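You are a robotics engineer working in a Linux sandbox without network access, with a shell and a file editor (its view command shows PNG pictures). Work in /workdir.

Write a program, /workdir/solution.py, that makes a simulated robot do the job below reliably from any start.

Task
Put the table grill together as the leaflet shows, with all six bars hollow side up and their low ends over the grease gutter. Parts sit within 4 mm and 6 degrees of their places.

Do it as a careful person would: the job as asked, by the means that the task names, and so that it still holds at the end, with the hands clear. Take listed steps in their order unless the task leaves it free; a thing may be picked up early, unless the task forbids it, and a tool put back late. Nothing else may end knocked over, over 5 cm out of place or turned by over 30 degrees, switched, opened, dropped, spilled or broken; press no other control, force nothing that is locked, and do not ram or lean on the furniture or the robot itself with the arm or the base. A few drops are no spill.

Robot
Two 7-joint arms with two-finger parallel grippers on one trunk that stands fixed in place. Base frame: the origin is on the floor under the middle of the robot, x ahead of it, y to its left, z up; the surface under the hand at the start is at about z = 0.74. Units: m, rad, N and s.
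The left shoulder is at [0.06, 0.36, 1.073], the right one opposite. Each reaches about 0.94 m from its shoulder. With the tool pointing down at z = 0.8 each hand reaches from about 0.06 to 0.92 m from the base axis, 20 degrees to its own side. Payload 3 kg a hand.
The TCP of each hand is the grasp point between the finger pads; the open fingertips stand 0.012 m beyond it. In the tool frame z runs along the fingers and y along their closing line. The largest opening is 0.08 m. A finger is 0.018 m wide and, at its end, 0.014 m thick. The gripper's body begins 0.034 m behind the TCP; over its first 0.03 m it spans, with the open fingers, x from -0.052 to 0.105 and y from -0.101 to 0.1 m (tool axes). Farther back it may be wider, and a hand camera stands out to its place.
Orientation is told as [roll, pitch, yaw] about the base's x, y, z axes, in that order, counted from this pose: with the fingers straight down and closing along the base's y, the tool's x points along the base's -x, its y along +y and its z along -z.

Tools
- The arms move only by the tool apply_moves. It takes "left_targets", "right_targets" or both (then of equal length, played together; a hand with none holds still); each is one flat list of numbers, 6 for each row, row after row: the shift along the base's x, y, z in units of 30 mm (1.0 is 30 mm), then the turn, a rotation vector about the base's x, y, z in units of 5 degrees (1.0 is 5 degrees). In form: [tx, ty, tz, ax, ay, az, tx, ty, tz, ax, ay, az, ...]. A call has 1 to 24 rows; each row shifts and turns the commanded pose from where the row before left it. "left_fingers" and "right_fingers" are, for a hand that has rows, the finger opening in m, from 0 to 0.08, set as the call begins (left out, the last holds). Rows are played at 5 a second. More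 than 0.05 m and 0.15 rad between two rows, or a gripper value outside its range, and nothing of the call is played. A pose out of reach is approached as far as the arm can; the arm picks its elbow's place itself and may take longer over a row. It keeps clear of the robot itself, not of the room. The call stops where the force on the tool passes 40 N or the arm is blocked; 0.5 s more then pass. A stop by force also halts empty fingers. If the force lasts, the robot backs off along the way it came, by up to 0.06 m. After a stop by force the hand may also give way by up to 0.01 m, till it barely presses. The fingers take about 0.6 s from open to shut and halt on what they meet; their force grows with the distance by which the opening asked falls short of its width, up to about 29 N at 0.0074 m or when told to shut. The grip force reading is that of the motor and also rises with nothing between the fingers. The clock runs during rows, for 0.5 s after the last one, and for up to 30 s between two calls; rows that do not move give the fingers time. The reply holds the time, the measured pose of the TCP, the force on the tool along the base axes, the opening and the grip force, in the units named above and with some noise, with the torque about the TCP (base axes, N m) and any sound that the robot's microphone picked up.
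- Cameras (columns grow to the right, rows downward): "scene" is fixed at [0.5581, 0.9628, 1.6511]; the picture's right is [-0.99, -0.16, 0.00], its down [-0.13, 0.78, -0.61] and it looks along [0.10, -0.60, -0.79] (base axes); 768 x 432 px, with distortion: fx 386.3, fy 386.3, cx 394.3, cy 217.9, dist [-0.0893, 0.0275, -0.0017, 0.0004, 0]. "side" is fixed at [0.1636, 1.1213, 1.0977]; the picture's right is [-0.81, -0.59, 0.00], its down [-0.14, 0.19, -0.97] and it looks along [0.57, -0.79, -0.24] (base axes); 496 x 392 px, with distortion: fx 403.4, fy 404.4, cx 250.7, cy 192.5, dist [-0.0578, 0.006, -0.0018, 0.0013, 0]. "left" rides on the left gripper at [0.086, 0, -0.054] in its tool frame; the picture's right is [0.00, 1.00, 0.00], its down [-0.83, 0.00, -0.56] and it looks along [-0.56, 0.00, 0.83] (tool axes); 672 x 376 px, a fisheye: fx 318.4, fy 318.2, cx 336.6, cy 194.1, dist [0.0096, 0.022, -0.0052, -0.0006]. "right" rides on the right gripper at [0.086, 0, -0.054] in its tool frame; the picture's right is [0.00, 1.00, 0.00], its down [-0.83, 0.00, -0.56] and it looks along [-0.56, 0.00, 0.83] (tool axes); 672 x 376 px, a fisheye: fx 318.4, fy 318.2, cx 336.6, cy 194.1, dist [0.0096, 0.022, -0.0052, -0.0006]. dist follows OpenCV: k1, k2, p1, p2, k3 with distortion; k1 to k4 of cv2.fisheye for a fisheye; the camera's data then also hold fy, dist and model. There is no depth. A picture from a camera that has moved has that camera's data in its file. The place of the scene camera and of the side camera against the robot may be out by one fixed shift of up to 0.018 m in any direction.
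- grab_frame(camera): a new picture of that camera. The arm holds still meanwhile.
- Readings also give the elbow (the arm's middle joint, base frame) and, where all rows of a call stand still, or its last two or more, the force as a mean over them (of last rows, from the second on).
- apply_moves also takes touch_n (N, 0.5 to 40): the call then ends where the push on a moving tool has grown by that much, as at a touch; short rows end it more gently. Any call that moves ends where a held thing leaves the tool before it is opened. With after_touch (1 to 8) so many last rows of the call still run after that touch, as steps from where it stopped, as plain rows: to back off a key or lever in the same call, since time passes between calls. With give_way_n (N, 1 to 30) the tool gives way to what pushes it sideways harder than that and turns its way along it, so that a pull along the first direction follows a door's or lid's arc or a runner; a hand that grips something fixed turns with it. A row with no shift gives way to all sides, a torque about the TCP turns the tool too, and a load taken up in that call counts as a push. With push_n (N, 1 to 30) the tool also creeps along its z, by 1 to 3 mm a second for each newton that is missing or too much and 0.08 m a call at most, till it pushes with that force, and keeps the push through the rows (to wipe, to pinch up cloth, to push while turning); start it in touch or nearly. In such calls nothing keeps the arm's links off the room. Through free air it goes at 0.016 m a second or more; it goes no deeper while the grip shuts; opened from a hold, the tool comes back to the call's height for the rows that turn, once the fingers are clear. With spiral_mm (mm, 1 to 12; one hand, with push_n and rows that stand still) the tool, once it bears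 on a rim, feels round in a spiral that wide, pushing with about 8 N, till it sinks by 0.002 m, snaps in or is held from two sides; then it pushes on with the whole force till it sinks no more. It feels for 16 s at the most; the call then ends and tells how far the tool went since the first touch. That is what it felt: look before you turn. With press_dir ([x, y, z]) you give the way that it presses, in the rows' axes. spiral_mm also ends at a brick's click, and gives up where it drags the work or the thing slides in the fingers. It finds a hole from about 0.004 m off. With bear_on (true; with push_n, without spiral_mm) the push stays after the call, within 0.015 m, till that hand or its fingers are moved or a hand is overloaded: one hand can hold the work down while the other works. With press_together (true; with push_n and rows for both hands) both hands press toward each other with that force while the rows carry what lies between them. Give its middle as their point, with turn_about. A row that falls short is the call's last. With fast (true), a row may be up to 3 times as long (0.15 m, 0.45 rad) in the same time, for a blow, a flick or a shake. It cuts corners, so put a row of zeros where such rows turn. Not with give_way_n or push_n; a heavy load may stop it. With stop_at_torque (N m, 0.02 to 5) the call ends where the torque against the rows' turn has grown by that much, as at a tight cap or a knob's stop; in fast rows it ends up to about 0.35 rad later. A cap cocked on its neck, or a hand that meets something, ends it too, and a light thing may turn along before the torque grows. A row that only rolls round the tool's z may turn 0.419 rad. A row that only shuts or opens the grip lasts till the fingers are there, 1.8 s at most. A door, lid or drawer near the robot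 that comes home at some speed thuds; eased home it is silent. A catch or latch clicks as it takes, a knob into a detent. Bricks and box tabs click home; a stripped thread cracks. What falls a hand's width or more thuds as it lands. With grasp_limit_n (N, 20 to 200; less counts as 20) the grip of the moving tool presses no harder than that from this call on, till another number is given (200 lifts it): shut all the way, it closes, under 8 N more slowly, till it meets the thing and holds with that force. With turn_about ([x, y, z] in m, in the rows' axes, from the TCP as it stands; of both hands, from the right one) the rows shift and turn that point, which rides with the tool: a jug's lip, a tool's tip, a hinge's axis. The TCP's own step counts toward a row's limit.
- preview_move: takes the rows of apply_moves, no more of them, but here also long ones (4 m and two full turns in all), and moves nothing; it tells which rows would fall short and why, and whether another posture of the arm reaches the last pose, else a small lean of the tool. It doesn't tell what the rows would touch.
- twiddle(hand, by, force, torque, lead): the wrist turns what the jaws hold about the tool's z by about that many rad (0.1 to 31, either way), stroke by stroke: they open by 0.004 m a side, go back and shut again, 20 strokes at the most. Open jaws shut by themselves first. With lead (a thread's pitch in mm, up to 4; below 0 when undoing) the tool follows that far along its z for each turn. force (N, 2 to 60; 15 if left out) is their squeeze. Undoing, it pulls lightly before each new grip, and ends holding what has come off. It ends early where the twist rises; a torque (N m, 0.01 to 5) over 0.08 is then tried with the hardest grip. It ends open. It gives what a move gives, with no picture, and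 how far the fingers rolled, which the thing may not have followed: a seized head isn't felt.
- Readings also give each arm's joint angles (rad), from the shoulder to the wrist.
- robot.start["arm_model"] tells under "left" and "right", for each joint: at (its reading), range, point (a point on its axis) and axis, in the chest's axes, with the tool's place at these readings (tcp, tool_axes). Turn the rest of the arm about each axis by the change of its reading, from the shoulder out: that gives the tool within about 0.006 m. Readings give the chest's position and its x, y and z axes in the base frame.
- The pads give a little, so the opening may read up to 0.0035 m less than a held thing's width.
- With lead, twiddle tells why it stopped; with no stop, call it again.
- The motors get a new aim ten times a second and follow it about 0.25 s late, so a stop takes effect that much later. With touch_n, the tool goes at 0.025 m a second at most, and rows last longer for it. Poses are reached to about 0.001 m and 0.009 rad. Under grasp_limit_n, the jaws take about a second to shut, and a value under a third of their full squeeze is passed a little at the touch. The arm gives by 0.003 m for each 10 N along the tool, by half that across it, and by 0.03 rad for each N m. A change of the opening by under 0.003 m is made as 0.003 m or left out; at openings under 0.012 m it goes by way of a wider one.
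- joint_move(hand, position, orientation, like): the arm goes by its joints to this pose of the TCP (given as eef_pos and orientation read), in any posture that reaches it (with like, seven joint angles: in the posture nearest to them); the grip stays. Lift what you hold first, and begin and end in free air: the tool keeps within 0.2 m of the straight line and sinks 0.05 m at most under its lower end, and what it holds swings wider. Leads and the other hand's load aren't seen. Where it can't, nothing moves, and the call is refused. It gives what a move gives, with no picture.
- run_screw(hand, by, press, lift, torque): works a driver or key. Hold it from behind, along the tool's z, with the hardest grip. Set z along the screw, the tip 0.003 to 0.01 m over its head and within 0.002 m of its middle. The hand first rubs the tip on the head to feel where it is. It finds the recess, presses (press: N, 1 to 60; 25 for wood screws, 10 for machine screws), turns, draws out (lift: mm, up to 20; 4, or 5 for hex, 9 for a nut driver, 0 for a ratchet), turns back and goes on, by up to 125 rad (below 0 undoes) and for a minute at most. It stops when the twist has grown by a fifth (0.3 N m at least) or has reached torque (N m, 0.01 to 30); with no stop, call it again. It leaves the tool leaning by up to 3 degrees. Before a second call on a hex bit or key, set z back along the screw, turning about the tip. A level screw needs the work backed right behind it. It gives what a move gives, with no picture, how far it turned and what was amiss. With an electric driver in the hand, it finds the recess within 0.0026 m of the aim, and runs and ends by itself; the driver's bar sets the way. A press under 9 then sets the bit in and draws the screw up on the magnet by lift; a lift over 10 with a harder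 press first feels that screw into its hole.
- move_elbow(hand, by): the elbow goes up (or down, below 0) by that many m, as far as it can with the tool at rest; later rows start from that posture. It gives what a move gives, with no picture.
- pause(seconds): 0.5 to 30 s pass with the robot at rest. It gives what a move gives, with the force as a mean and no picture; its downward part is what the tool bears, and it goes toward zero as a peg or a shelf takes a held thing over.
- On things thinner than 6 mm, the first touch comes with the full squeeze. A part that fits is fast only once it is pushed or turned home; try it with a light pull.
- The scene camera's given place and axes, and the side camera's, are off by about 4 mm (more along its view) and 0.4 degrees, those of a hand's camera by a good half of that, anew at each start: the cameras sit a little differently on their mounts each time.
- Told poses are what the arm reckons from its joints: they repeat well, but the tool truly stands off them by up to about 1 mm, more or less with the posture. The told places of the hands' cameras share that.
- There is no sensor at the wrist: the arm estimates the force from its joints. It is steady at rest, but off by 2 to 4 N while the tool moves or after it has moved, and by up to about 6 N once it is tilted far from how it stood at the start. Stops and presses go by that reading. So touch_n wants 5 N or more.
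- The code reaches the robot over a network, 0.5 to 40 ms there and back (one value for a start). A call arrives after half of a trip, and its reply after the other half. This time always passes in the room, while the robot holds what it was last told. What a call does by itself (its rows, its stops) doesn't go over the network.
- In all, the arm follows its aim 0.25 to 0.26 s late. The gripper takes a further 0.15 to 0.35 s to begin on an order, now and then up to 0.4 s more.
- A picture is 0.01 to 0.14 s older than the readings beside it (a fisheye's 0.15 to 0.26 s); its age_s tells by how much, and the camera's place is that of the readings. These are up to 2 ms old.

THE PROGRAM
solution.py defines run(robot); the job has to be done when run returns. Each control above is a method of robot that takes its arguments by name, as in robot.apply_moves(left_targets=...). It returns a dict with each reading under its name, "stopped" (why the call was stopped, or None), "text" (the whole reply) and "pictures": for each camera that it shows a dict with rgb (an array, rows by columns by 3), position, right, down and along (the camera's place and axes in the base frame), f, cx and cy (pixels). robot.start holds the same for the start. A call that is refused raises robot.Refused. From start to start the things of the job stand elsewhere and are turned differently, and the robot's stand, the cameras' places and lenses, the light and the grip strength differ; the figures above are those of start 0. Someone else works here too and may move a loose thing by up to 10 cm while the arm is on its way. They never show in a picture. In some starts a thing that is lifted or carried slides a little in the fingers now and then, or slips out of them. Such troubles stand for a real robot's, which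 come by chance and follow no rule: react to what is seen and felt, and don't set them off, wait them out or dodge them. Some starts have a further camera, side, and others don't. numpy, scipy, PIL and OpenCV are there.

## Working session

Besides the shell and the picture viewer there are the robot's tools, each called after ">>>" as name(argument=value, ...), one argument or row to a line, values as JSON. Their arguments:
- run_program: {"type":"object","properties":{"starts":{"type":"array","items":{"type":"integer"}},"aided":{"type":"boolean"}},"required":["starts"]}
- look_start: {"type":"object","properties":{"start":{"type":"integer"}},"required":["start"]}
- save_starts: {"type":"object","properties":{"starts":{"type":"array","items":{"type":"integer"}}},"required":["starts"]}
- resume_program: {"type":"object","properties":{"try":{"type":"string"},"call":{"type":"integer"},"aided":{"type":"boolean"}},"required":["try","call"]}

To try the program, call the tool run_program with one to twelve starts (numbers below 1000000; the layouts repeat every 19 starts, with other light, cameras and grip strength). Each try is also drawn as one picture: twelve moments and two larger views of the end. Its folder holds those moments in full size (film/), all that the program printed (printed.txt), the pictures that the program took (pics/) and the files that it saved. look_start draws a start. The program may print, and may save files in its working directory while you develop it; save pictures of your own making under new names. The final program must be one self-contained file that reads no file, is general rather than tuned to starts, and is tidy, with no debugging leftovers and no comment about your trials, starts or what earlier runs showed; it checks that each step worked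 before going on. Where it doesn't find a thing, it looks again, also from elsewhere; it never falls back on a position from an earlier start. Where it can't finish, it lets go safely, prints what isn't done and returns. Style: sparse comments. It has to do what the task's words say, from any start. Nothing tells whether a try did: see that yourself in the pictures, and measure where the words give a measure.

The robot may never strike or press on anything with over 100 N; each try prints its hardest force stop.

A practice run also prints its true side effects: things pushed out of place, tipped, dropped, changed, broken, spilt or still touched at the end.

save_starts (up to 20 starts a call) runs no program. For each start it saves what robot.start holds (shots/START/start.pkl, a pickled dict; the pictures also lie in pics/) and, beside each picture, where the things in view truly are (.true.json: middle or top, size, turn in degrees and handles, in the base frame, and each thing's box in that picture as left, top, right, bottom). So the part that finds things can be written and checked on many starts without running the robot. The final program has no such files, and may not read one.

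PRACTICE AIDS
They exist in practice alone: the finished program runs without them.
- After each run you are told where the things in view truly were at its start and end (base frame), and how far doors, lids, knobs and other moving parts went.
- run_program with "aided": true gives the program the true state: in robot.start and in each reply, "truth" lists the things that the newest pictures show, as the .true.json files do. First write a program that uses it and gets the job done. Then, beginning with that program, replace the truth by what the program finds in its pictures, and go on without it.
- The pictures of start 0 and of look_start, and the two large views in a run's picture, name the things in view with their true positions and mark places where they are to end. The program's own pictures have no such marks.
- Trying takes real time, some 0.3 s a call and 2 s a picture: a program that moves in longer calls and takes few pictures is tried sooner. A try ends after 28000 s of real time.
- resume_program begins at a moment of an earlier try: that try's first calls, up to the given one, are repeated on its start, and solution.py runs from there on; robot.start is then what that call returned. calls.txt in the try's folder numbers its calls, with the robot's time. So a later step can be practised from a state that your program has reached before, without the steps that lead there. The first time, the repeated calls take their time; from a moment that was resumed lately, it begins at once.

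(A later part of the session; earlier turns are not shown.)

```bash
cd /workdir; cat src/d_vision.py src/e_arm.py
```

```text
class View:
    """A hand camera's picture. The mount holds the estimated error of that camera's told place."""

    def __init__(self, picture, tool, opening, mount):
        u, _, v = np.linalg.svd(np.array([picture["right"], picture["down"], picture["along"]], float).T)
        self.told = shift(*picture["position"])
        self.told[:3, :3] = u @ v
        self.focal = np.array([picture["f"], picture.get("fy", picture["f"])])
        self.centre = np.array([picture["cx"], picture["cy"]])
        self.dist = np.array(picture["dist"], float)
        self.tool, self.opening, self.mount = tool, opening, mount
        self.hand = hand_shape(opening)
        self.image = cv2.GaussianBlur(np.asarray(picture["rgb"], np.float32), (0, 0), 0.5)

    @property
    def pose(self):
        return self.told @ from_vector(self.mount)

    @property
    def eye(self):
        return self.pose[:3, 3]

    def project(self, points):
        c = carry(inv(self.pose), points)
        r = np.maximum(np.hypot(c[..., 0], c[..., 1]), 1e-9)
        angle = np.arctan2(r, c[..., 2])
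        a2, k = np.minimum(angle, 1.4) ** 2, self.dist
        bent = angle * (1 + a2 * (k[0] + a2 * (k[1] + a2 * (k[2] + a2 * k[3]))))
        return c[..., :2] * (bent / r)[..., None] * self.focal + self.centre

    def inside(self, pixels, border=5):
        size = np.array(self.image.shape[1::-1])
        within = ((pixels > border) & (pixels < size - 1 - border)).all(-1)
        return within & (np.linalg.norm((pixels - self.centre) / self.focal, axis=-1) < 1.05)

    def sees(self, points, blockers=()):
        seen = self.inside(self.project(points))
        for shape, pose, margin in [(self.hand, self.tool, 1.5 * MM)] + [(s, T, 0.0) for s, T in blockers]:
            back = inv(pose)
            seen[seen] = ~shape.cuts(carry(back, self.eye), carry(back, points[seen]), far=0.985, margin=margin)
        return seen

    def sample(self, pixels):
        if pixels.size == 0:
            return np.zeros(pixels.shape[:-1] + (3,), np.float32)
        return cv2.remap(self.image, pixels.astype(np.float32), None, cv2.INTER_LINEAR,
                         borderMode=cv2.BORDER_REPLICATE)


class Profiles:
    """A picture's contrast across expected edges, for offsets within a radius (px)."""

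    STEP = 0.5

    def __init__(self, view, points, tangents, outward, radius):
        self.points, self.pixels = points, view.project(points)
        slopes = np.stack([view.project(points + 1e-5 * e) - self.pixels for e in np.eye(3)], 2) / 1e-5
        along = unit(np.einsum("nij,nj->ni", slopes, tangents))
        across = along[:, ::-1] * (1, -1)
        gain = np.einsum("ni,nij->nj", across, slopes)
        sign = np.where((gain * outward).sum(1) < 0, -1, 1)[:, None]
        self.across, self.gain = across * sign, gain * sign
        self.offsets = np.arange(-radius - 2, radius + 2.1, self.STEP)
        line = self.pixels[:, None] + self.offsets[:, None] * self.across[:, None]
        profile = sum(view.sample(line + d * along[:, None]) for d in (-1.5, 0, 1.5)) / 3
        self.slope = gaussian_filter1d(profile, 1.0, axis=1, order=1, mode="nearest") / self.STEP
        self.strength = np.linalg.norm(self.slope, axis=2)
        level = gaussian_filter1d(np.linalg.norm(profile, axis=2), 3.0, axis=1, mode="nearest")
        self.contrast = self.strength / (level + 40) * view.inside(line, 2)
        self.weight = np.ones(len(points))

    def motion(self, frame):
        """Pixels of edge shift for each component of a small move of the points, in that frame."""
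        gain = self.gain @ frame[:3, :3]
        return np.c_[gain, np.cross(carry(inv(frame), self.points), gain)]

    def nearest(self, radius):
        """Offset (px) and quality (0 to 1) of the best edge near each sample."""
        s = self.strength
        peak = np.zeros(s.shape, bool)
        peak[:, 1:-1] = (s[:, 1:-1] > s[:, :-2]) & (s[:, 1:-1] >= s[:, 2:])
        quality = np.clip((self.contrast - 0.015) / 0.06, 0, 1) * (peak & (np.abs(self.offsets) <= radius))
        merit = quality * (1 + 2 * np.minimum(self.contrast, 0.3)) * (1 - 0.6 * np.abs(self.offsets) / radius)
        rows, best = np.arange(len(s)), np.clip(merit.argmax(1), 1, s.shape[1] - 2)
        a, b, c = s[rows, best - 1], s[rows, best], s[rows, best + 1]
        fine = np.clip(0.5 * (a - c) / np.minimum(a - 2 * b + c, -1e-6), -0.5, 0.5)
        return self.offsets[best] + fine * self.STEP, quality[rows, best]


class Edges(Profiles):
    """The profiles of those edges of a shape that a view shows."""

    def __init__(self, view, shape, pose, radius, blockers=()):
        eye = carry(inv(pose), view.eye)
        sight = unit(shape.points - eye)
        facing1, facing2 = -(sight * shape.n1).sum(1), -(sight * shape.n2).sum(1)
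        outward = shape.n1 + shape.n2
        lifted = shape.points + 0.3 * MM * outward
        keep = (np.maximum(facing1, facing2) > 0.03) & (np.abs((sight * shape.tangents).sum(1)) < 0.95)
        keep[keep] = view.sees(carry(pose, lifted[keep]), blockers)
        keep[keep] = ~shape.cuts(eye, lifted[keep])
        R = pose[:3, :3].T
        super().__init__(view, carry(pose, shape.points[keep]), shape.tangents[keep] @ R, outward[keep] @ R, radius)
        self.index = np.flatnonzero(keep)
        contour = np.minimum(facing1, facing2)[keep] < 0.03
        self.outline = contour & ~shape.cuts(eye, lifted[keep], 1.0, 9.0)
        self.weight = np.where(self.outline, 1.0, np.where(contour, 0.5, 0.3))
        self.contrast *= np.where((self.outline & shape.dark[keep])[:, None] & (self.slope.sum(2) < 0), 0.35, 1.0)

    def matches(self):
        found, quality = self.nearest(2.0)
        return np.minimum(2 * quality, 1) * (np.abs(found) < 1.5)


def best_move(profiles, motion, spread):
    """The small move, of about that spread, that lays the most expected edges on edges of the pictures."""
    contrast = np.vstack([p.contrast for p in profiles])
    merit = np.sqrt(np.clip(contrast - 0.01, 0, 0.25)) * np.concatenate([p.weight for p in profiles])[:, None]
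    merit[:, [0, -1]] = 0
    every = slice(None, None, 1 + len(merit) // 700)
    merit, motion = merit[every].astype(np.float32), (motion[every] / Profiles.STEP).astype(np.float32)
    rows, middle = np.arange(len(merit)), merit.shape[1] // 2
    random = np.random.default_rng(0)
    seeds = np.zeros((1, 6))
    for scale, blur in ((1.2, 3.5), (0.35, 2.0), (0.15, 1.2), (0.06, 1.0)):
        table = gaussian_filter1d(merit, blur, axis=1, mode="constant")
        moves = np.vstack([seeds, np.repeat(seeds, 2400 // len(seeds), 0) + scale * random.normal(size=(2400, 6))])
        columns = np.clip(((moves * spread).astype(np.float32) @ motion.T + middle + 0.5).astype(int), 0, 2 * middle)
        score = table[rows, columns].sum(1) - 0.25 * (moves ** 2).sum(1)
        seeds = moves[np.argsort(-score)[:24]]
    return seeds[0] * spread


def solve(profiles, motion, radius, spread, offset):
    """A robust step towards the nearest edges, held back by the spread round an earlier estimate."""
    found, quality = map(np.concatenate, zip(*[p.nearest(radius) for p in profiles]))
    quality = quality * np.concatenate([p.weight for p in profiles])
    step, prior = np.zeros(6), np.diag(spread ** -2.0)
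    for _ in range(4):
        weight = quality / (1 + ((found - motion @ step) / (0.45 * radius)) ** 2) ** 2
        normal = motion.T @ (motion * weight[:, None]) + prior
        step = np.linalg.solve(normal, motion.T @ (weight * found) - prior @ offset)
    return step, np.sqrt(np.diag(np.linalg.inv(normal)))


def spread(x=0.0, y=0.0, z=0.0, roll=0.0, pitch=0.0, yaw=0.0):
    """How far (mm, degrees) a pose may be off."""
    return np.maximum([x * MM, y * MM, z * MM, roll * DEG, pitch * DEG, yaw * DEG], 1e-5)


class Fit:
    """The pose near a guess at which a shape's edges lie best on those in the views."""

    def __init__(self, shape, guess, views, doubt, blockers=(), reach=16, pivot=np.eye(4)):
        self.pose, self.error, self.support, self.latest, self.count = guess, doubt, 0.0, 0.0, 0
        for radius in (reach, 3.0, 2.5, 2.0, 2.0):
            edges = [Edges(view, shape, self.pose, radius, blockers) for view in views]
            motion = np.vstack([e.motion(self.pose @ pivot) for e in edges])
            if len(motion) < 12:
                return
            if radius == reach:
                step = best_move(edges, motion, doubt)
            else:
                step, self.error = solve(edges, motion, radius, doubt, to_vector(inv(guess @ pivot) @ self.pose @ pivot))
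            self.pose = self.pose @ pivot @ from_vector(step) @ inv(pivot)
        hits, weights = np.array([(e.weight @ e.matches(), e.weight.sum()) for e in edges]).T
        self.support, self.count = hits.sum() / weights.sum(), weights.sum()
        self.latest = (hits[-1] + 2 * self.support) / (weights[-1] + 2)


def calibrate(views):
    """Finds the error of a hand camera's told place from where the fingertips show."""
    mount = views[0].mount
    doubt = spread(1.6, 1.6, 3.2, 0.12, 0.12, 0.12)
    mount[:] = 0
    for radius in (24, 3.0, 2.0, 2.0, 1.5):
        profiles = []
        for view in views:
            points, tangents = fingertip_edges(view.opening)
            profiles.append(Profiles(view, carry(view.tool, points), tangents @ view.tool[:3, :3].T, UP, radius))
        motion = -np.vstack([p.motion(view.pose) for p, view in zip(profiles, views)])
        mount += best_move(profiles, motion, doubt) if radius > 3 else solve(profiles, motion, radius, doubt, mount)[0]
    return np.mean([(np.abs(found) < 1) & (quality > 0.2) for found, quality in (p.nearest(1.5) for p in profiles)])


class Plan:
    """Maps of edge directions on level planes over the table, in which shapes are searched for."""

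    CELL = 0.003
    BINS = 12

    def __init__(self, views, low=(0.40, -0.60), high=(1.10, 0.95)):
        self.views, self.low = views, np.array(low)
        self.size = ((np.array(high) - low) / self.CELL).astype(int)
        self.maps = {}

    def level(self, z):
        if z not in self.maps:
            x, y = (self.low[i] + (np.arange(2 * self.size[i]) - 0.5) * self.CELL / 2 for i in (0, 1))
            grid = np.stack(np.broadcast_arrays(x[:, None], y[None], z), -1)
            total, seen = np.zeros((self.BINS, *self.size), np.float32), np.zeros(self.size, np.float32)
            for view in self.views:
                pixels = view.project(grid)
                flat = cv2.GaussianBlur(view.sample(pixels), (0, 0), 0.6)
                gx, gy = (cv2.Sobel(flat, cv2.CV_32F, *d) / 8 for d in ((0, 1), (1, 0)))
                xx, yy, xy = (cv2.blur((a * b).sum(2), (2, 2)) for a, b in ((gx, gx), (gy, gy), (gx, gy)))
                contrast = ((xx - yy) ** 2 + 4 * xy ** 2) ** 0.25 / (np.linalg.norm(flat, axis=2) + 40)
                merit, double = np.sqrt(np.clip((contrast - 0.015) / 0.1, 0, 1)), np.arctan2(2 * xy, xx - yy)
                coarse = grid[::8, ::8]
                shown = view.sees(coarse.reshape(-1, 3)).reshape(coarse.shape[:2])
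                trust = shown * (view.eye[2] - z) ** 2 / ((coarse - view.eye) ** 2).sum(2) ** 2
                trust = cv2.resize(cv2.erode(trust.astype(np.float32), None), tuple(self.size[::-1]))
                for k in range(self.BINS):
                    agree = np.clip((np.cos(double - 2 * np.pi * k / self.BINS) - 0.6) / 0.3, 0, 1)
                    total[k] += trust * cv2.dilate(merit * agree, np.ones((4, 4)))[1::2, 1::2]
                seen += trust
            self.maps[z] = np.pad(total / (seen + 0.1), ((0, 0), (70, 70), (70, 70)))
        return self.maps[z]

    def candidates(self, shape, rest, count, turns=np.pi, allowed=None):
        """Likely poses of a shape that lies in the rest pose, shifted and turned on the table."""
        points, tangents = carry(rest, shape.points), shape.tangents @ rest[:3, :3].T
        rising = np.maximum(shape.n1 @ rest[2, :3], shape.n2 @ rest[2, :3])
        top = (rising > 0.5) & (np.abs(tangents[:, 2]) < 0.3) & (points[:, 2] > (points[:, 2].max() + TABLE_Z) / 2)
        chosen = np.flatnonzero(top)
        chosen = chosen[np.linspace(0, len(chosen) - 1, min(len(chosen), 110)).astype(int)]
        maps = [self.level(round(float(z) / 0.004) * 0.004) for z in points[chosen, 2]]
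        normals = np.arctan2(tangents[chosen, 0], -tangents[chosen, 1])
        best, best_yaw = np.zeros(self.size, np.float32), np.zeros(self.size, np.float32)
        for yaw in np.arange(0, turns, 3 * DEG):
            cells = np.round(carry(turn(z=yaw), points[chosen])[:, :2] / self.CELL).astype(int) + 70
            bins = np.round((normals + yaw) / np.pi * self.BINS).astype(int) % self.BINS
            score = np.zeros(self.size, np.float32)
            for level, k, (i, j) in zip(maps, bins, cells):
                score += level[k, i:i + self.size[0], j:j + self.size[1]]
            best_yaw[score > best] = yaw
            np.maximum(best, score, out=best)
        poses = []
        peaks = np.argwhere((best == cv2.dilate(best, np.ones((7, 7)))) & (best > 0.25 * len(chosen)))
        for cell in peaks[np.argsort(-best[tuple(peaks.T)])][:300]:
            pose = shift(*(self.low + cell * self.CELL)) @ turn(z=float(best_yaw[tuple(cell)])) @ rest
            if len(poses) < count and (allowed is None or allowed(pose)):
                poses.append(pose)
        return poses


def table_front(views):
    """The table's front edge as (x at y = 0, slope), from the step in hue between floor and table."""
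    x, y = np.arange(0.36, 0.80, 0.002), np.linspace(-0.3, 0.7, 41)
    slopes = np.linspace(-0.2, 0.2, 41)
    score = np.zeros((len(slopes), len(x)))
    for view, (i, slope) in itertools.product(views, enumerate(slopes)):
        grid = np.stack(np.broadcast_arrays(x[:, None] + slope * y, y, TABLE_Z - 0.035), -1)
        pixels = view.project(grid)
        colour = view.sample(pixels) + 8
        step = gaussian_filter1d(np.log(colour[..., 1] / colour[..., 0]), 2.0, axis=0, order=1)
        score[i] += (np.clip(step, -0.03, 0.03) * view.inside(pixels, 12)).sum(1)
    i, j = np.unravel_index(score.argmax(), score.shape)
    return x[j], slopes[i]


class Trouble(Exception):
    """A step did not work out."""


CAMERA = np.array([0.086, 0, -0.054])
SIGHT = np.array([-np.sin(27 * DEG), 0, np.cos(27 * DEG)])


class Arm:
    SPAN = 0.708
    TWIST = 150 * DEG
    CLEAR_Z = TABLE_Z + 0.18

    def __init__(self, robot, name):
        self.robot, self.name = robot, name
        self.side = 1 if name == "left" else -1
        self.shoulder = np.array(robot.start["chest position"]) + robot.start["arm_model"][name]["point"][1]
        self.home = shift(0.42, self.side * 0.56, 1.06) @ DOWNWARD
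        self.mount = np.zeros(6)
        self.read(robot.start)
        self.aim = self.pose

    def read(self, reply):
        self.pose = shift(*reply[self.name + "_eef_pos"])
        self.pose[:3, :3] = Rotation.from_euler("xyz", reply[self.name + "_orientation"]).as_matrix() @ DOWNWARD[:3, :3]
        self.opening = reply[self.name + "_gripper_width"]
        self.force = np.array(reply[self.name + "_contact_force"])

    def look(self):
        return View(self.robot.grab_frame(camera=self.name)["pictures"][self.name], self.pose, self.opening, self.mount)

    def slack(self, poses):
        """How much nearer than the arm's full stretch these tool poses are."""
        axis = poses[..., :3, 2]
        back = self.shoulder - poses[..., :3, 3] + 0.2069 * axis
        along = (back * axis).sum(-1)
        aside = np.linalg.norm(back - along[..., None] * axis, axis=-1)
        return self.SPAN - np.hypot(along, aside - 0.088)

    def heading(self, poses):
        """The tool's yaw, unwound to the wrist's range, and its distance from that range's middle."""
        out = poses[..., :2, 3] - self.shoulder[:2]
        middle = np.arctan2(out[..., 1], out[..., 0]) - self.side * 45 * DEG
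        twist = wrap(np.arctan2(-poses[..., 1, 0] - poses[..., 0, 1], poses[..., 1, 1] - poses[..., 0, 0]) - middle)
        return middle + twist, np.abs(twist)

    def reaches(self, poses):
        return (self.slack(poses) > 0) & (self.heading(poses)[1] < self.TWIST)

    def drawn_in(self, pose):
        """The pose, moved towards the shoulder as far as it takes to reach it."""
        inward = unit(self.shoulder[:2] - pose[:2, 3])
        while self.slack(pose) < -0.004:
            pose = shift(*0.004 * inward) @ pose
        return pose

    def between(self, a, b, step):
        ends = []
        for pose in (a, b):
            yaw = self.heading(pose)[0]
            ends.append(np.r_[pose[:3, 3], yaw, to_vector(turn(z=-yaw) @ pose @ DOWNWARD)[3:]])
        change = ends[1] - ends[0]
        count = int(max(np.linalg.norm(change[:3]) / step, np.linalg.norm(change[3:]) / min(3 * step, 0.12))) + 1
        return [shift(*v[:3]) @ turn(z=v[3]) @ turn(*v[4:]) @ DOWNWARD for v in np.linspace(*ends, count + 1)[1:]]

    def play(self, poses, opening=None, touch=None):
        """Runs through the poses and comes to rest. Tells whether nothing stopped the arm."""
        rows, last = [], self.aim
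        for pose in poses:
            move, spin = pose[:3, 3] - last[:3, 3], to_vector(pose @ inv(last))[3:]
            count = int(max(np.linalg.norm(move) / 0.048, np.linalg.norm(spin) / 0.14)) + 1
            rows += [np.r_[move / 0.03, spin / (5 * DEG)] / count] * count
            last = pose
        rows += [np.zeros(6)] * 2
        options = {} if touch is None else {"touch_n": touch}
        if opening is not None:
            options[self.name + "_fingers"] = float(opening)
        for i in range(0, len(rows), 24):
            reply = self.robot.apply_moves(**{self.name + "_targets": np.ravel(rows[i:i + 24]).tolist()}, **options)
            self.read(reply)
            if reply["stopped"]:
                self.aim = self.pose
                return False
        miss = to_vector(inv(last) @ self.pose)
        self.aim = last @ from_vector(miss * (0.3 if np.abs(miss[:3]).max() < 3 * MM else 1.0))
        return True

    def slide(self, pose, opening=None, touch=None, step=0.01):
        return self.play(self.between(self.aim, pose, step), opening, touch)

    def fingers(self, opening):
        self.play([self.aim] * 2, opening)

    def travel(self, pose, opening=None):
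        """Goes to a pose by way of the free air over the table's things."""
        corners = [self.aim] + [shift(z=max(self.CLEAR_Z - T[2, 3], 0)) @ T for T in (self.aim, pose)]
        path = self.between(*corners[:2], 0.02) + self.between(*corners[1:], 0.04)
        if not self.play([self.drawn_in(T) for T in path], opening):
            raise Trouble(f"the {self.name} arm was stopped on its way")
        if pose[2, 3] < self.CLEAR_Z and not self.feel_to(pose):
            raise Trouble(f"the {self.name} hand met something")

    def feel_to(self, pose, within=2 * MM):
        """A guarded straight move. One stop may be noise in the force reading, so it tries twice."""
        return any(self.slide(pose, touch=7.0) or np.linalg.norm((self.pose - pose)[:3, 3]) < within for _ in range(2))

    def overlook(self, point, tool, opening=None, distance=0.24):
        """Takes a picture of a point from above, with about the yaw of a given tool pose."""
        for tilt in (15, 5, -5, -15):
            pose = turn(z=self.heading(tool)[0]) @ turn(y=tilt * DEG) @ DOWNWARD
            pose = shift(*point - carry(pose, CAMERA + distance * SIGHT)) @ pose
            pose[2, 3] = max(pose[2, 3], self.CLEAR_Z)
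            if self.slack(pose) > -0.02:
                break
        self.travel(pose, opening)
        return self.look()
```

```bash
cd /workdir; cat src/f_scene.py src/g_plan.py
```

```text
def hand_cloud(opening, slim=False):
    """Points on the hand's underside, in the tool frame. Slim fingers stand for ones that go into a narrow gap."""
    def patch(xs, ys, z):
        return [(x, y, z) for x in xs for y in ys]

    gap = opening / 2 / MM
    points = []
    for z, across in ((12, [7] if slim else [1, 7, 13]), (-12, [12 if slim else 15]), (-24, [18 if slim else 21])):
        points += patch((-8, 0, 8), [side * (gap + y) for y in across for side in (-1, 1)], z)
    points += patch(np.linspace(-24, 24, 7), np.linspace(-100, 100, 27), -34)
    points += patch((-32, 32), np.linspace(-104, 104, 14), -42) + patch((-24, 0, 24), (-106, 106), -44)
    points += patch((-54,), np.linspace(-30, 30, 9), -50)
    points += patch(np.linspace(70, 110, 6), np.linspace(-20, 20, 6), -42)
    return np.array(points) * MM


class Relief:
    """The height of a set of shapes over the ground plane of their frame."""

    CELL = 0.002

    def __init__(self, items, ground=0.0):
        points = np.vstack([carry(pose, shape.cloud) for shape, pose in items])
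        self.low = points[:, :2].min(0) - 4 * self.CELL
        cells = np.round((points[:, :2] - self.low) / self.CELL).astype(int)
        heights = np.full(cells.max(0) + 5, ground, np.float32)
        np.maximum.at(heights, tuple(cells.T), points[:, 2])
        self.heights = cv2.dilate(heights, np.ones((3, 3)))

    def overlap(self, poses, cloud):
        """How far the cloud would have to rise from each pose to come clear."""
        points = carry(poses, cloud)
        cells = np.clip(((points[..., :2] - self.low) / self.CELL + 0.5).astype(int), 0, np.array(self.heights.shape) - 1)
        return (self.heights[cells[..., 0], cells[..., 1]] - points[..., 2]).max(-1)


class Kind:
    """A sort of part: the ways to hold it, and its places in the brazier's frame."""

    def __init__(self, name, shape, places, walls, tip, gap, width, drop, ends=()):
        self.name, self.shape, self.places = name, shape, places
        self.gap, self.width, self.drop = gap * MM, width * MM, drop * MM
        self.hand, self.slim_hand = hand_cloud(self.gap), hand_cloud(self.gap, slim=True)
        half, self.top = shape.points.max(0)[[0, 2]]
        tips = DOWNWARD @ shift(z=-0.012)
        own = Relief([(shape, np.eye(4))], -1.0)
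        options = [(shift(x * MM, 0, (tip - 2) * MM) @ turn(z=90 * DEG) @ tips, 3.0) for x in ends]
        for x, y, tilt in itertools.product(np.arange(-0.084, 0.085, 0.012), walls, range(-30, 31, 10)):
            grip = shift(x, y * MM, tip * MM) @ turn(y=tilt * DEG) @ tips
            if abs(x) < half - 0.02 and own.overlap(grip, self.hand[self.hand[:, 2] < -0.03]) < -3 * MM:
                end_unseen = half + x > 0.078
                options.append((grip, (x / 0.06) ** 2 + (tilt / 25) ** 2 + 0.5 * end_unseen))
        self.grips, self.costs = map(np.array, zip(*options))


PAN_KIND = Kind("coal pan", PAN, [PAN_PLACE], (-53.5, 53.5), tip=11, gap=12, width=3, drop=4)
RAIL_KIND = Kind("rail", RAIL, RAIL_PLACES, (0,), tip=18, gap=18, width=6, drop=2)
GUTTER_KIND = Kind("gutter", GUTTER, [GUTTER_PLACE], (-12.5, 12.5), tip=7, gap=11, width=3, drop=4, ends=(-108.5, 108.5))
BAR_KIND = Kind("bar", BAR, BAR_PLACES, (0,), tip=6.5, gap=27, width=23.5, drop=15)
KINDS = [PAN_KIND, RAIL_KIND, GUTTER_KIND, BAR_KIND]
HALF_TURNS = np.array([np.eye(4), turn(z=np.pi)])


class Thing:
    """Something that lies on the table, or in its seat on a carrier: a stand, the brazier or a hand."""

    def __init__(self, name, shape, seat, carrier=None, kind=None):
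        self.name, self.shape, self.seat, self.carrier, self.kind = name, shape, seat, carrier, kind
        self.place, self.lost = None, False

    @property
    def pose(self):
        return self.seat if self.carrier is None else self.carrier.pose @ self.seat

    def put(self, pose, carrier=None):
        self.seat, self.carrier = pose if carrier is None else inv(carrier.pose) @ pose, carrier


class Scene:
    """What is known of the things on the table."""

    def __init__(self, front, brazier, bars, rails, pan, gutter):
        self.front = front
        self.brazier = Thing("brazier", BRAZIER, brazier)
        self.stands = [Thing("rail stand", RAIL_STAND, rails), Thing("bar stand", BAR_STAND, bars)]
        self.parts = [Thing("coal pan", PAN, pan, None, PAN_KIND)]
        self.parts += [Thing("rail", RAIL, seat, self.stands[0], RAIL_KIND) for seat in RAIL_SEATS]
        self.parts += [Thing("gutter", GUTTER, gutter, None, GUTTER_KIND)]
        self.parts += [Thing("bar", BAR, seat, self.stands[1], BAR_KIND) for seat in BAR_SEATS]
        self.things = [self.brazier] + self.stands + self.parts

    def todo(self, kind=None):
        return [part for part in self.parts if part.place is None and kind in (None, part.kind)]

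    def free_places(self, kind):
        return sorted(set(range(len(kind.places))) - {part.place for part in self.parts if part.kind is kind})

    def riders(self, carrier):
        return [part for part in self.parts if part.carrier is carrier]

    def whole(self, thing):
        """The shape of a thing with all that it carries."""
        return joined([(thing.shape, np.eye(4))] + [(part.shape, part.seat) for part in self.riders(thing)])

    def blockers(self, *seen):
        return [(thing.shape, thing.pose) for thing in self.things if thing not in seen and not thing.lost]

    def neighbours(self, part):
        return sum(np.linalg.norm((other.pose - part.pose)[:3, 3]) < 0.045 for other in self.parts) - 1

    def loose(self):
        """The things that stay behind when the brazier is moved."""
        return self.stands + [part for part in self.parts if part.carrier in [None] + self.stands]

    def relief(self, things):
        return Relief([(thing.shape, thing.pose) for thing in things], TABLE_Z)

    def inside_edge(self, points):
        return (points[..., 0] - self.front[0] - self.front[1] * points[..., 1]).min(-1)
def outline(x, y, z, centre=(0, 0)):
    return box_cloud(np.array([x, y, 0]) * MM, 0.012) + np.array([*centre, z]) * MM


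FOOTPRINT = np.vstack([outline(124, 89, 1), outline(160, 51, 46), outline(115, 20, 48, (0, -105))])
FEET = outline(106, 70, 0)
GUTTER_ROOM = outline(135, 40, 1)
PINCHES = [shift(x * MM, y * MM, z * MM) @ turn(z=yaw * DEG) @ turn(x=lean * DEG) @ DOWNWARD for lean in (0, -14, 14)
           for x, y, z, yaw in [(0, -81, 57, 0), (-35, -81, 57, 0), (35, -81, 57, 0), (0, 81, 72, 0),
                                (-116, 0, 90, 90), (116, 0, 90, 90)]]


@functools.lru_cache(None)
def built_up(kind, without=None):
    """The brazier's relief with the parts up to this kind in their places."""
    return Relief([(BRAZIER, np.eye(4))] + [(k.shape, place) for k in KINDS[:KINDS.index(kind) + 1]
                                            for i, place in enumerate(k.places) if (k, i) != (kind, without)])


@functools.lru_cache(None)
def placings(kind, place):
    """Tool poses for a place, in the brazier's frame, and the cost of having to let go above it."""
    tools = kind.places[place] @ HALF_TURNS[:, None] @ kind.grips
    rise = built_up(kind, place).overlap(tools, kind.hand)
    return tools, np.where(rise < kind.drop, np.clip(rise + 2 * MM, 0, None) * 100, np.inf)


def strain(arm, tools):
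    """A cost that grows near the arm's limits and is infinite beyond them."""
    slack, twist = arm.slack(tools), arm.heading(tools)[1]
    cost = np.clip(1 - slack / 0.02, 0, 1) ** 2 + 0.2 * (twist / arm.TWIST) ** 2
    return np.where((slack > 0) & (twist < arm.TWIST), cost, np.inf)


class Planner:
    """Chooses arms and grips, and where the brazier has to stand for them."""

    BLOCKED = 100.0
    DRAG = 3.0
    CLEARING = 4.0

    def __init__(self, scene, arms):
        self.scene, self.arms = scene, arms
        self.gutter = next((part for part in scene.todo(GUTTER_KIND) if part.carrier is None), None)
        self.reliefs = {}

    def around(self, part):
        if part not in self.reliefs:
            later = KINDS[KINDS.index(part.kind):] + [None]
            self.reliefs[part] = self.scene.relief([t for t in self.scene.loose() if t is not part and t.kind in later])
        return self.reliefs[part]

    def pick_costs(self, kind, pose, around, brazier):
        """Costs by arm, half turn and grip."""
        tools = pose @ HALF_TURNS[:, None] @ kind.grips
        costs = np.array([strain(arm, tools) for arm in self.arms])
        near = np.isfinite(costs).any(0)
        overlap = np.zeros(near.shape)
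        overlap[near] = np.maximum(around.overlap(tools[near], kind.slim_hand),
                                   built_up(kind, 0).overlap(inv(brazier) @ tools[near], kind.slim_hand))
        return np.where(overlap < -1 * MM, costs, np.inf)

    def place_costs(self, kind, place, brazier):
        tools, costs = placings(kind, place)
        return np.array([strain(arm, brazier @ tools) + costs + kind.costs for arm in self.arms])

    def pairing(self, kind, brazier):
        """Pairs the parts of a kind with its free places: a list of (cost, part, place)."""
        parts, places = self.scene.todo(kind), self.scene.free_places(kind)
        picks = [self.pick_costs(kind, part.pose, self.around(part), brazier).min(1) for part in parts]
        puts = [self.place_costs(kind, place, brazier).min(1) for place in places]
        table = np.array([[min((a + b).min(), self.BLOCKED) for b in puts] for a in picks]).reshape(len(parts), len(places))
        return [(table[i, j], parts[i], places[j]) for i, j in zip(*linear_sum_assignment(table))]

    def drag(self, goal):
        """The best (cost, arm, grip) for sliding the brazier to the goal."""
        brazier = self.scene.brazier.pose
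        way = unit(inv(brazier)[:2, :2] @ (goal - brazier)[:2, 3])
        options = [(np.inf, None, None)]
        for arm, grip in itertools.product(self.arms, self.pinches):
            lever = abs(grip[0, 3] * way[1] - grip[1, 3] * way[0])
            cost = strain(arm, np.array([brazier, goal]) @ grip).max() + (lever / 0.07) ** 2 + 50 * (1 + grip[2, 2])
            options.append((cost, arm, grip))
        return min(options, key=lambda option: option[0])

    def pinches(self):
        scene = self.scene
        riders = scene.riders(scene.brazier)
        grips = PINCHES + [part.seat @ shift(x, 0, 0.032) @ DOWNWARD for part in riders
                           if part.kind is RAIL_KIND and part.place is not None for x in np.arange(-0.09, 0.1, 0.018)]
        grips = np.array([grip @ half for grip in grips for half in HALF_TURNS])
        relief = scene.relief(scene.loose() + [scene.brazier] + riders)
        return grips[relief.overlap(scene.brazier.pose @ grips, hand_cloud(0.016, slim=True)) < 0]

    def sweep(self, goal):
        start = self.scene.brazier.pose
        return np.linspace(start, goal, int(np.linalg.norm(goal - start) / 0.01) + 2)[1:]

    def judge(self, goal, in_the_way):
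        """The cost of the rest of the job with the brazier at the goal, and whether the gutter must be set aside."""
        total, clear = 0.0, False
        for rank, kind in enumerate(KINDS):
            costs = [cost for cost, _, _ in self.pairing(kind, goal)]
            if kind is GUTTER_KIND and self.gutter:
                if goal is not self.scene.brazier.pose:
                    overshot = shift(*0.012 * unit((self.gutter.pose - goal)[:2, 3])) @ goal
                    costs = [max(costs[0], self.pairing(kind, overshot)[0][0])]
                aside = min(self.place_costs(kind, 0, goal).min(), self.BLOCKED) + self.CLEARING
                clear = in_the_way or aside < costs[0]
                costs = [aside] if clear else costs
            total += sum(cost * (1 if cost < self.BLOCKED else 7 ** (3 - rank)) for cost in costs)
        return total, clear

    def stations(self):
        """Places for the brazier, the best first: (cost, pose, whether the gutter must be set aside)."""
        scene, here = self.scene, self.scene.brazier.pose
        fixed = scene.relief([thing for thing in scene.loose() if thing is not self.gutter])
        gutter = self.gutter and scene.relief([self.gutter])
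        cost, clear = self.judge(here, False)
        found = [(cost, here, clear)]
        for dx, dy in itertools.product(np.arange(-0.28, 0.09, 0.02), np.arange(-0.16, 0.17, 0.02)):
            goal, length = shift(dx, dy) @ here, np.hypot(dx, dy)
            if length < 0.03 or not 0.03 < scene.inside_edge(carry(goal, FEET)) < 0.2:
                continue
            if fixed.overlap(self.sweep(goal), FOOTPRINT).max() > 0:
                continue
            effort = self.DRAG + 5 * length + self.drag(goal)[0]
            if effort < cost:
                rest, clear = self.judge(goal, gutter and gutter.overlap(self.sweep(goal), FOOTPRINT).max() > 0)
                found.append((effort + rest, goal, clear))
        return sorted(found, key=lambda station: station[0])

    def transfer(self, part, pick_costs, place_costs):
        """The best (cost, arm, grip in the part's frame, half turn at the place)."""
        total = pick_costs[:, :, None] + place_costs[:, None]
        arm, before, after, grip = np.unravel_index(total.argmin(), total.shape)
        return total.min(), self.arms[arm], HALF_TURNS[before] @ part.kind.grips[grip], HALF_TURNS[before ^ after]

    def next_step(self):
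        """The next part with its place, arm, grip and seat in the brazier, or None if none can be done from here."""
        scene, brazier = self.scene, self.scene.brazier.pose
        kind = scene.todo()[0].kind
        pairs = [pair for pair in self.pairing(kind, brazier) if pair[0] < self.BLOCKED]
        if not pairs:
            return None
        _, part, place = min(pairs, key=lambda pair: (scene.neighbours(pair[1]), pair[0]))
        picks = self.pick_costs(kind, part.pose, self.around(part), brazier)
        _, arm, grip, half = self.transfer(part, picks, self.place_costs(kind, place, brazier))
        return part, place, arm, grip, kind.places[place] @ half

    def set_aside(self, goal):
        """Arm, grip and a free spot for the gutter, from which it can be hung once the brazier is at the goal."""
        scene, gutter, here = self.scene, self.gutter, self.scene.brazier.pose
        others = [(thing.shape, thing.pose) for thing in scene.loose() if thing is not gutter]
        around = Relief(others, TABLE_Z)
        taken = Relief(others + [(BRAZIER, pose) for pose in (here, (here + goal) / 2, goal)], TABLE_Z)
        picks = self.pick_costs(GUTTER_KIND, gutter.pose, around, here)
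        hangs = self.place_costs(GUTTER_KIND, 0, goal)
        span = [thing.pose[1, 3] for thing in scene.things]
        options = [(np.inf, None)]
        for x, y, yaw in itertools.product(scene.front[0] + np.arange(0.05, 0.26, 0.03),
                                           np.arange(min(span), max(span), 0.03), (0, 45, 90, 135)):
            spot = shift(x, y, TABLE_Z) @ turn(z=yaw * DEG)
            if scene.inside_edge(carry(spot, GUTTER.points)) < 0.035 or taken.overlap(spot, GUTTER_ROOM) > 0:
                continue
            puts = self.pick_costs(GUTTER_KIND, spot, around, here) + GUTTER_KIND.costs
            cost, arm, grip, half = self.transfer(gutter, picks, puts)
            overshot = shift(*0.02 * unit((spot - goal)[:2, 3])) @ goal
            cost += self.transfer(gutter, self.pick_costs(GUTTER_KIND, spot, around, overshot), hangs)[0]
            options.append((cost + 2 * np.linalg.norm((spot - gutter.pose)[:2, 3]), (arm, grip, spot @ half)))
        return min(options, key=lambda option: option[0])[1]
```

```bash
cd /workdir; cat src/h_job.py; cat exp/common.py exp/trace.py; cat dev/build.sh
```

```text
class Moved(Trouble):
    """A thing is not where the plan took it to be."""


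def miss(pose, goal):
    """Distance and angle between two poses of a part that looks the same when turned round."""
    return min(((np.linalg.norm(v[:3]), np.linalg.norm(v[3:])) for v in map(to_vector, inv(goal) @ pose @ HALF_TURNS)),
               key=lambda error: error[1])


class Job:
    def __init__(self, robot):
        self.arms = [Arm(robot, "left"), Arm(robot, "right")]
        self.scene = None

    def use(self, arm):
        for other in self.arms:
            if other is not arm and np.linalg.norm((other.pose - other.home)[:3, 3]) > 0.03:
                other.travel(other.home)

    def survey(self):
        views = []
        for arm, stops in zip(self.arms, ((0.56, 0.27), (-0.26, 0.02))):
            own = [arm.look()]
            self.use(arm)
            for y in stops:
                own.append(arm.overlook(np.array([0.68, y, TABLE_Z]), shift(0.68, y) @ DOWNWARD, 0.08, 0.38))
            calibrate(own)
            views += own
        front, plan, found = table_front(views), Plan(views), []
        for shape in (BRAZIER, BAR_SET, RAIL_SET, PAN, GUTTER):
            taken = Relief(found, TABLE_Z) if found else None

            def allowed(pose):
                points = carry(pose, shape.points)
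                inside = points[:, 0] - front[0] - front[1] * points[:, 1]
                return inside.min() > -0.04 and inside.max() < 0.5 and not (taken and taken.overlap(pose, shape.points) > 0.01)

            guesses = plan.candidates(shape, shift(z=TABLE_Z), 5, 2 * np.pi if shape is BRAZIER else np.pi, allowed)
            fits = [Fit(shape, guess, views, spread(4, 4, 0.5, 0, 0, 1.5), found) for guess in guesses]
            found.append((shape, max(fits, key=lambda fit: fit.support).pose))
        self.scene = Scene(front, *[pose for _, pose in found])

    def blockers(self, *seen):
        return [(thing.shape, thing.pose) for thing in self.scene.things if thing not in seen]

    def locate(self, thing, views):
        """Updates the pose of the brazier, a stand with its parts, or a part that lies on the table."""
        riders = self.scene.riders(thing) if thing in self.scene.stands else []
        shape = loaded(thing.shape, riders[0].shape, [part.seat for part in riders]) if riders else thing.shape
        fit = Fit(shape, thing.pose, views, spread(3, 3, 1, 0.1, 0.1, 1), self.blockers(thing, *riders))
        if fit.support < 0.45:
            raise Moved(f"the {thing.name} has moved")
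        thing.put(fit.pose)

    def refine(self, part, views, doubt):
        fit = Fit(part.shape, part.pose, views, doubt, self.blockers(part))
        part.put(fit.pose, part.carrier)
        return fit

    def check_hold(self, arm, part):
        if abs(arm.opening - part.kind.width) > 3 * MM:
            raise Trouble(f"the {part.name} is not in the fingers")

    def look_holding(self, arm, part):
        self.check_hold(arm, part)
        view = arm.look()
        fit = Fit(part.shape, part.pose, [view], spread(3, 0.4, 2, 2, 3, 0.3), reach=24, pivot=inv(part.seat))
        part.put(fit.pose, arm)
        return view

    def pick(self, arm, part, grip):
        kind, base = part.kind, part.carrier or part
        self.use(arm)
        views = [arm.overlook(part.pose[:3, 3], part.pose @ grip, kind.gap)]
        self.locate(base, views)
        hover = shift(z=kind.top - carry(grip, [0, 0, 0.01])[2] + 0.014)
        arm.travel(hover @ part.pose @ grip)
        views.append(arm.look())
        self.locate(base, views)
        if base is not part:
            self.refine(part, views, spread(2, 0.7, 1, 1, 0.3, 0.3))
        arm.slide(shift(z=-4 * MM) @ hover @ part.pose @ grip)
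        if not arm.feel_to(part.pose @ grip):
            raise Trouble(f"the fingers did not get round the {part.name}")
        arm.fingers(0.0)
        self.check_hold(arm, part)
        part.carrier, part.seat, part.place = arm, inv(grip), None
        arm.slide(shift(z=0.04) @ arm.aim, step=0.005)

    def release_pose(self, part, pose):
        tool = pose @ inv(part.seat)
        around = self.scene.relief([thing for thing in self.scene.things if thing is not part])
        return shift(z=np.clip(around.overlap(tool, part.kind.hand) + 1 * MM, 0.3 * MM, part.kind.drop + 2 * MM)) @ tool

    def place(self, arm, part, seat):
        brazier, kind = self.scene.brazier, part.kind
        tool = brazier.pose @ seat @ inv(part.seat)
        arm.travel(shift(z=max(arm.CLEAR_Z + 0.02 - tool[2, 3], 0)) @ tool)
        views = [self.look_holding(arm, part)]
        self.locate(brazier, views)
        hover = shift(z={PAN_KIND: 0.05, RAIL_KIND: 0.042}.get(kind, 0.025))
        arm.slide(shift(z=arm.aim[2, 3] - tool[2, 3]) @ brazier.pose @ seat @ inv(part.seat))
        if not arm.feel_to(hover @ brazier.pose @ seat @ inv(part.seat)):
            raise Trouble(f"the {part.name} met something")
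        views.append(self.look_holding(arm, part))
        self.locate(brazier, views)
        arm.slide(shift(z=-4 * MM) @ hover @ brazier.pose @ seat @ inv(part.seat))
        if not arm.feel_to(self.release_pose(part, brazier.pose @ seat)):
            raise Trouble(f"the {part.name} did not go home")
        self.let_go(arm, part, brazier.pose @ seat, brazier)

    def let_go(self, arm, part, pose, carrier=None):
        arm.fingers(part.kind.gap)
        part.put(pose, carrier)
        arm.slide(shift(z=0.03) @ arm.aim, step=0.005)

    def set_down(self, arm, part, pose):
        arm.travel(shift(z=0.025) @ pose @ inv(part.seat))
        self.look_holding(arm, part)
        arm.feel_to(shift(z=0.5 * MM) @ pose @ inv(part.seat))
        self.let_go(arm, part, pose)

    def inspect(self, arm, part, place):
        views = [arm.overlook(part.pose[:3, 3], arm.pose)]
        self.locate(self.scene.brazier, views)
        self.refine(part, views, spread(3, 2, 1.5, 2, 1, 1))
        distance, angle = miss(part.seat, part.kind.places[place])
        part.place = place
        return distance, angle

    def drag(self, arm, grip, goal):
        brazier = self.scene.brazier
        self.use(arm)
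        views = [arm.overlook(carry(brazier.pose, [0, 0, 0.06]), brazier.pose @ grip, 0.016)]
        self.locate(brazier, views)
        arm.travel(shift(z=0.035) @ brazier.pose @ grip)
        self.locate(brazier, views + [arm.look()])
        if not arm.feel_to(brazier.pose @ grip):
            raise Trouble("the fingers did not get round the brazier's wall")
        arm.fingers(0.0)
        arm.slide(shift(*(goal - brazier.pose)[:2, 3]) @ arm.aim, step=0.008)
        brazier.put(shift(*(arm.pose @ inv(grip))[:2, 3], brazier.pose[2, 3]) @ turn(z=yaw_of(arm.pose @ inv(grip))))
        arm.fingers(0.016)
        arm.slide(shift(z=0.03) @ arm.aim, step=0.005)
        self.locate(brazier, [arm.overlook(carry(brazier.pose, [0, 0, 0.06]), arm.pose)])

    def arrange(self):
        planner = Planner(self.scene, self.arms)
        for _, goal, clear in planner.stations():
            aside = planner.set_aside(goal) if clear else None
            if clear and aside is None:
                continue
            dragged = goal is not self.scene.brazier.pose
            if aside:
                arm, grip, spot = aside
                self.pick(arm, planner.gutter, grip)
                self.set_down(arm, planner.gutter, spot)
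            if dragged:
                self.drag(*Planner(self.scene, self.arms).drag(goal)[1:], goal)
            return

    def work(self):
        self.survey()
        self.arrange()
        while self.scene.todo():
            step = Planner(self.scene, self.arms).next_step()
            if step is None:
                raise Trouble("stuck")
            part, place, arm, grip, seat = step
            self.pick(arm, part, grip)
            self.place(arm, part, seat)
            self.inspect(arm, part, place)
        self.use(None)
np.set_printoptions(suppress=True,precision=1,linewidth=200)
def tpose(c,yaw,z=0.74): return shift(c[0],c[1],z)@turn(z=yaw*DEG)
def things(robot,cams=('scene',)):
    T=[]
    for c in cams: T+=robot.grab_frame(camera=c).get('truth',[])
    return T
def truelayout(T0):
    T=[]
    for t in T0:
        if not any(o['name']==t['name'] and o['centre']==t['centre'] for o in T): T.append(t)
    g=lambda n:[t for t in T if t['name']==n];L={}
    t=g('table brazier')[0];L['brazier']=tpose(t['centre'],t['yaw'])@shift(y=0.018)
    t=g('coal pan')[0];L['pan']=tpose(t['centre'],t['yaw'])
    t=g('grease gutter')[0];L['gutter']=tpose(t['centre'],t['yaw'])
    r=g('notched rail');L['rails']=tpose(np.mean([t['centre'] for t in r],0),r[0]['yaw'])
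    r=g('grill bar');L['bars']=tpose(np.mean([t['centre'] for t in r],0),r[0]['yaw']+90)
    return L
def fmt(T):
    v=to_vector(T);return '%s %s'%((v[:3]/MM).round(1),(v[3:]/DEG).round(1))
def grip(x,y,z,tilt): return shift(x*MM,y*MM,z*MM)@turn(y=tilt*DEG)@DOWNWARD
import json,pickle
LOG=[]
_look=Arm.look
def look(self):
    v=_look(self);LOG.append(dict(arm=self.name,tool=self.pose.tolist(),opening=self.opening,mount=self.mount.tolist()));json.dump(LOG,open('log.json','w'));return v
Arm.look=look
import time,traceback
T0=time.time()
_Fit=Fit.__init__
NAMES={id(BRAZIER):'brazier',id(PAN):'pan',id(GUTTER):'gutter',id(RAIL):'rail',id(BAR):'bar'}
OUT=open('trace.txt','w')
def say(*a): print(*a,file=OUT,flush=True)
def finit(self,shape,guess,views,doubt,*a,**k):
    _Fit(self,shape,guess,views,doubt,*a,**k)
    say('     fit',NAMES.get(id(shape),'set'),'v',[getattr(v,'n',-1) for v in views],'d',fmt(inv(guess)@self.pose),'sup %.2f n %d'%(self.support,self.count),'err',(self.error/np.r_[[MM]*3,[DEG]*3]).round(1))
    FITS.append(dict(shape=NAMES.get(id(shape),'set'),views=[getattr(v,'n',-1) for v in views],pose=self.pose.tolist(),support=float(self.support)));json.dump(FITS,open('fits.json','w'))
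FITS=[]
Fit.__init__=finit
_look2=Arm.look
def look2(self):
    v=_look2(self);v.n=len(LOG)-1;return v
Arm.look=look2
_play=Arm.play
def play(self,poses,opening=None,touch=None):
    ok=_play(self,poses,opening,touch)
    e=inv(poses[-1])@self.pose
    if not ok or opening is not None or np.linalg.norm(e[:3,3])>0.001: say('       play',self.name,'ok' if ok else 'STOP',touch,'miss',fmt(e),'F',self.force,'w %.1f'%(self.opening/MM))
    return ok
Arm.play=play
def traced(name):
    f=getattr(Job,name)
    def g(self,*a,**k):
        say(name,' '.join(x.name if hasattr(x,'name') else fmt(x) if isinstance(x,np.ndarray) and x.shape==(4,4) else str(x)[:30] for x in a),'t %.0f cpu %.0f'%(time.time()-T0,time.process_time()))
        r=f(self,*a,**k)
        if name=='inspect':
            p=a[1];say('  => error',fmt(min((inv(p.kind.places[a[2]])@p.seat@h for h in HALF_TURNS),key=lambda T:-T[0,0])))
        return r
    setattr(Job,name,g)
for n in ('survey','pick','place','inspect','drag','set_down','arrange'): traced(n)
def run(robot):
    try: Job(robot).work()
    except Exception: say(traceback.format_exc());print(traceback.format_exc()[-300:])
    print('real %.0f cpu %.0f'%(time.time()-T0,time.process_time()))
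#!/bin/bash
# usage: build.sh [extra files...]
cd /workdir
python3 - "$@" <<'P'
import sys,glob
parts=[open(f).read().strip('\n') for f in sorted(glob.glob('/workdir/src/[a-z]_*.py'))+sys.argv[1:]]
open('/workdir/solution.py','w').write('\n\n\n'.join(parts)+'\n')
P
python3 -m py_compile solution.py; rm -rf __pycache__; wc -l solution.py
```

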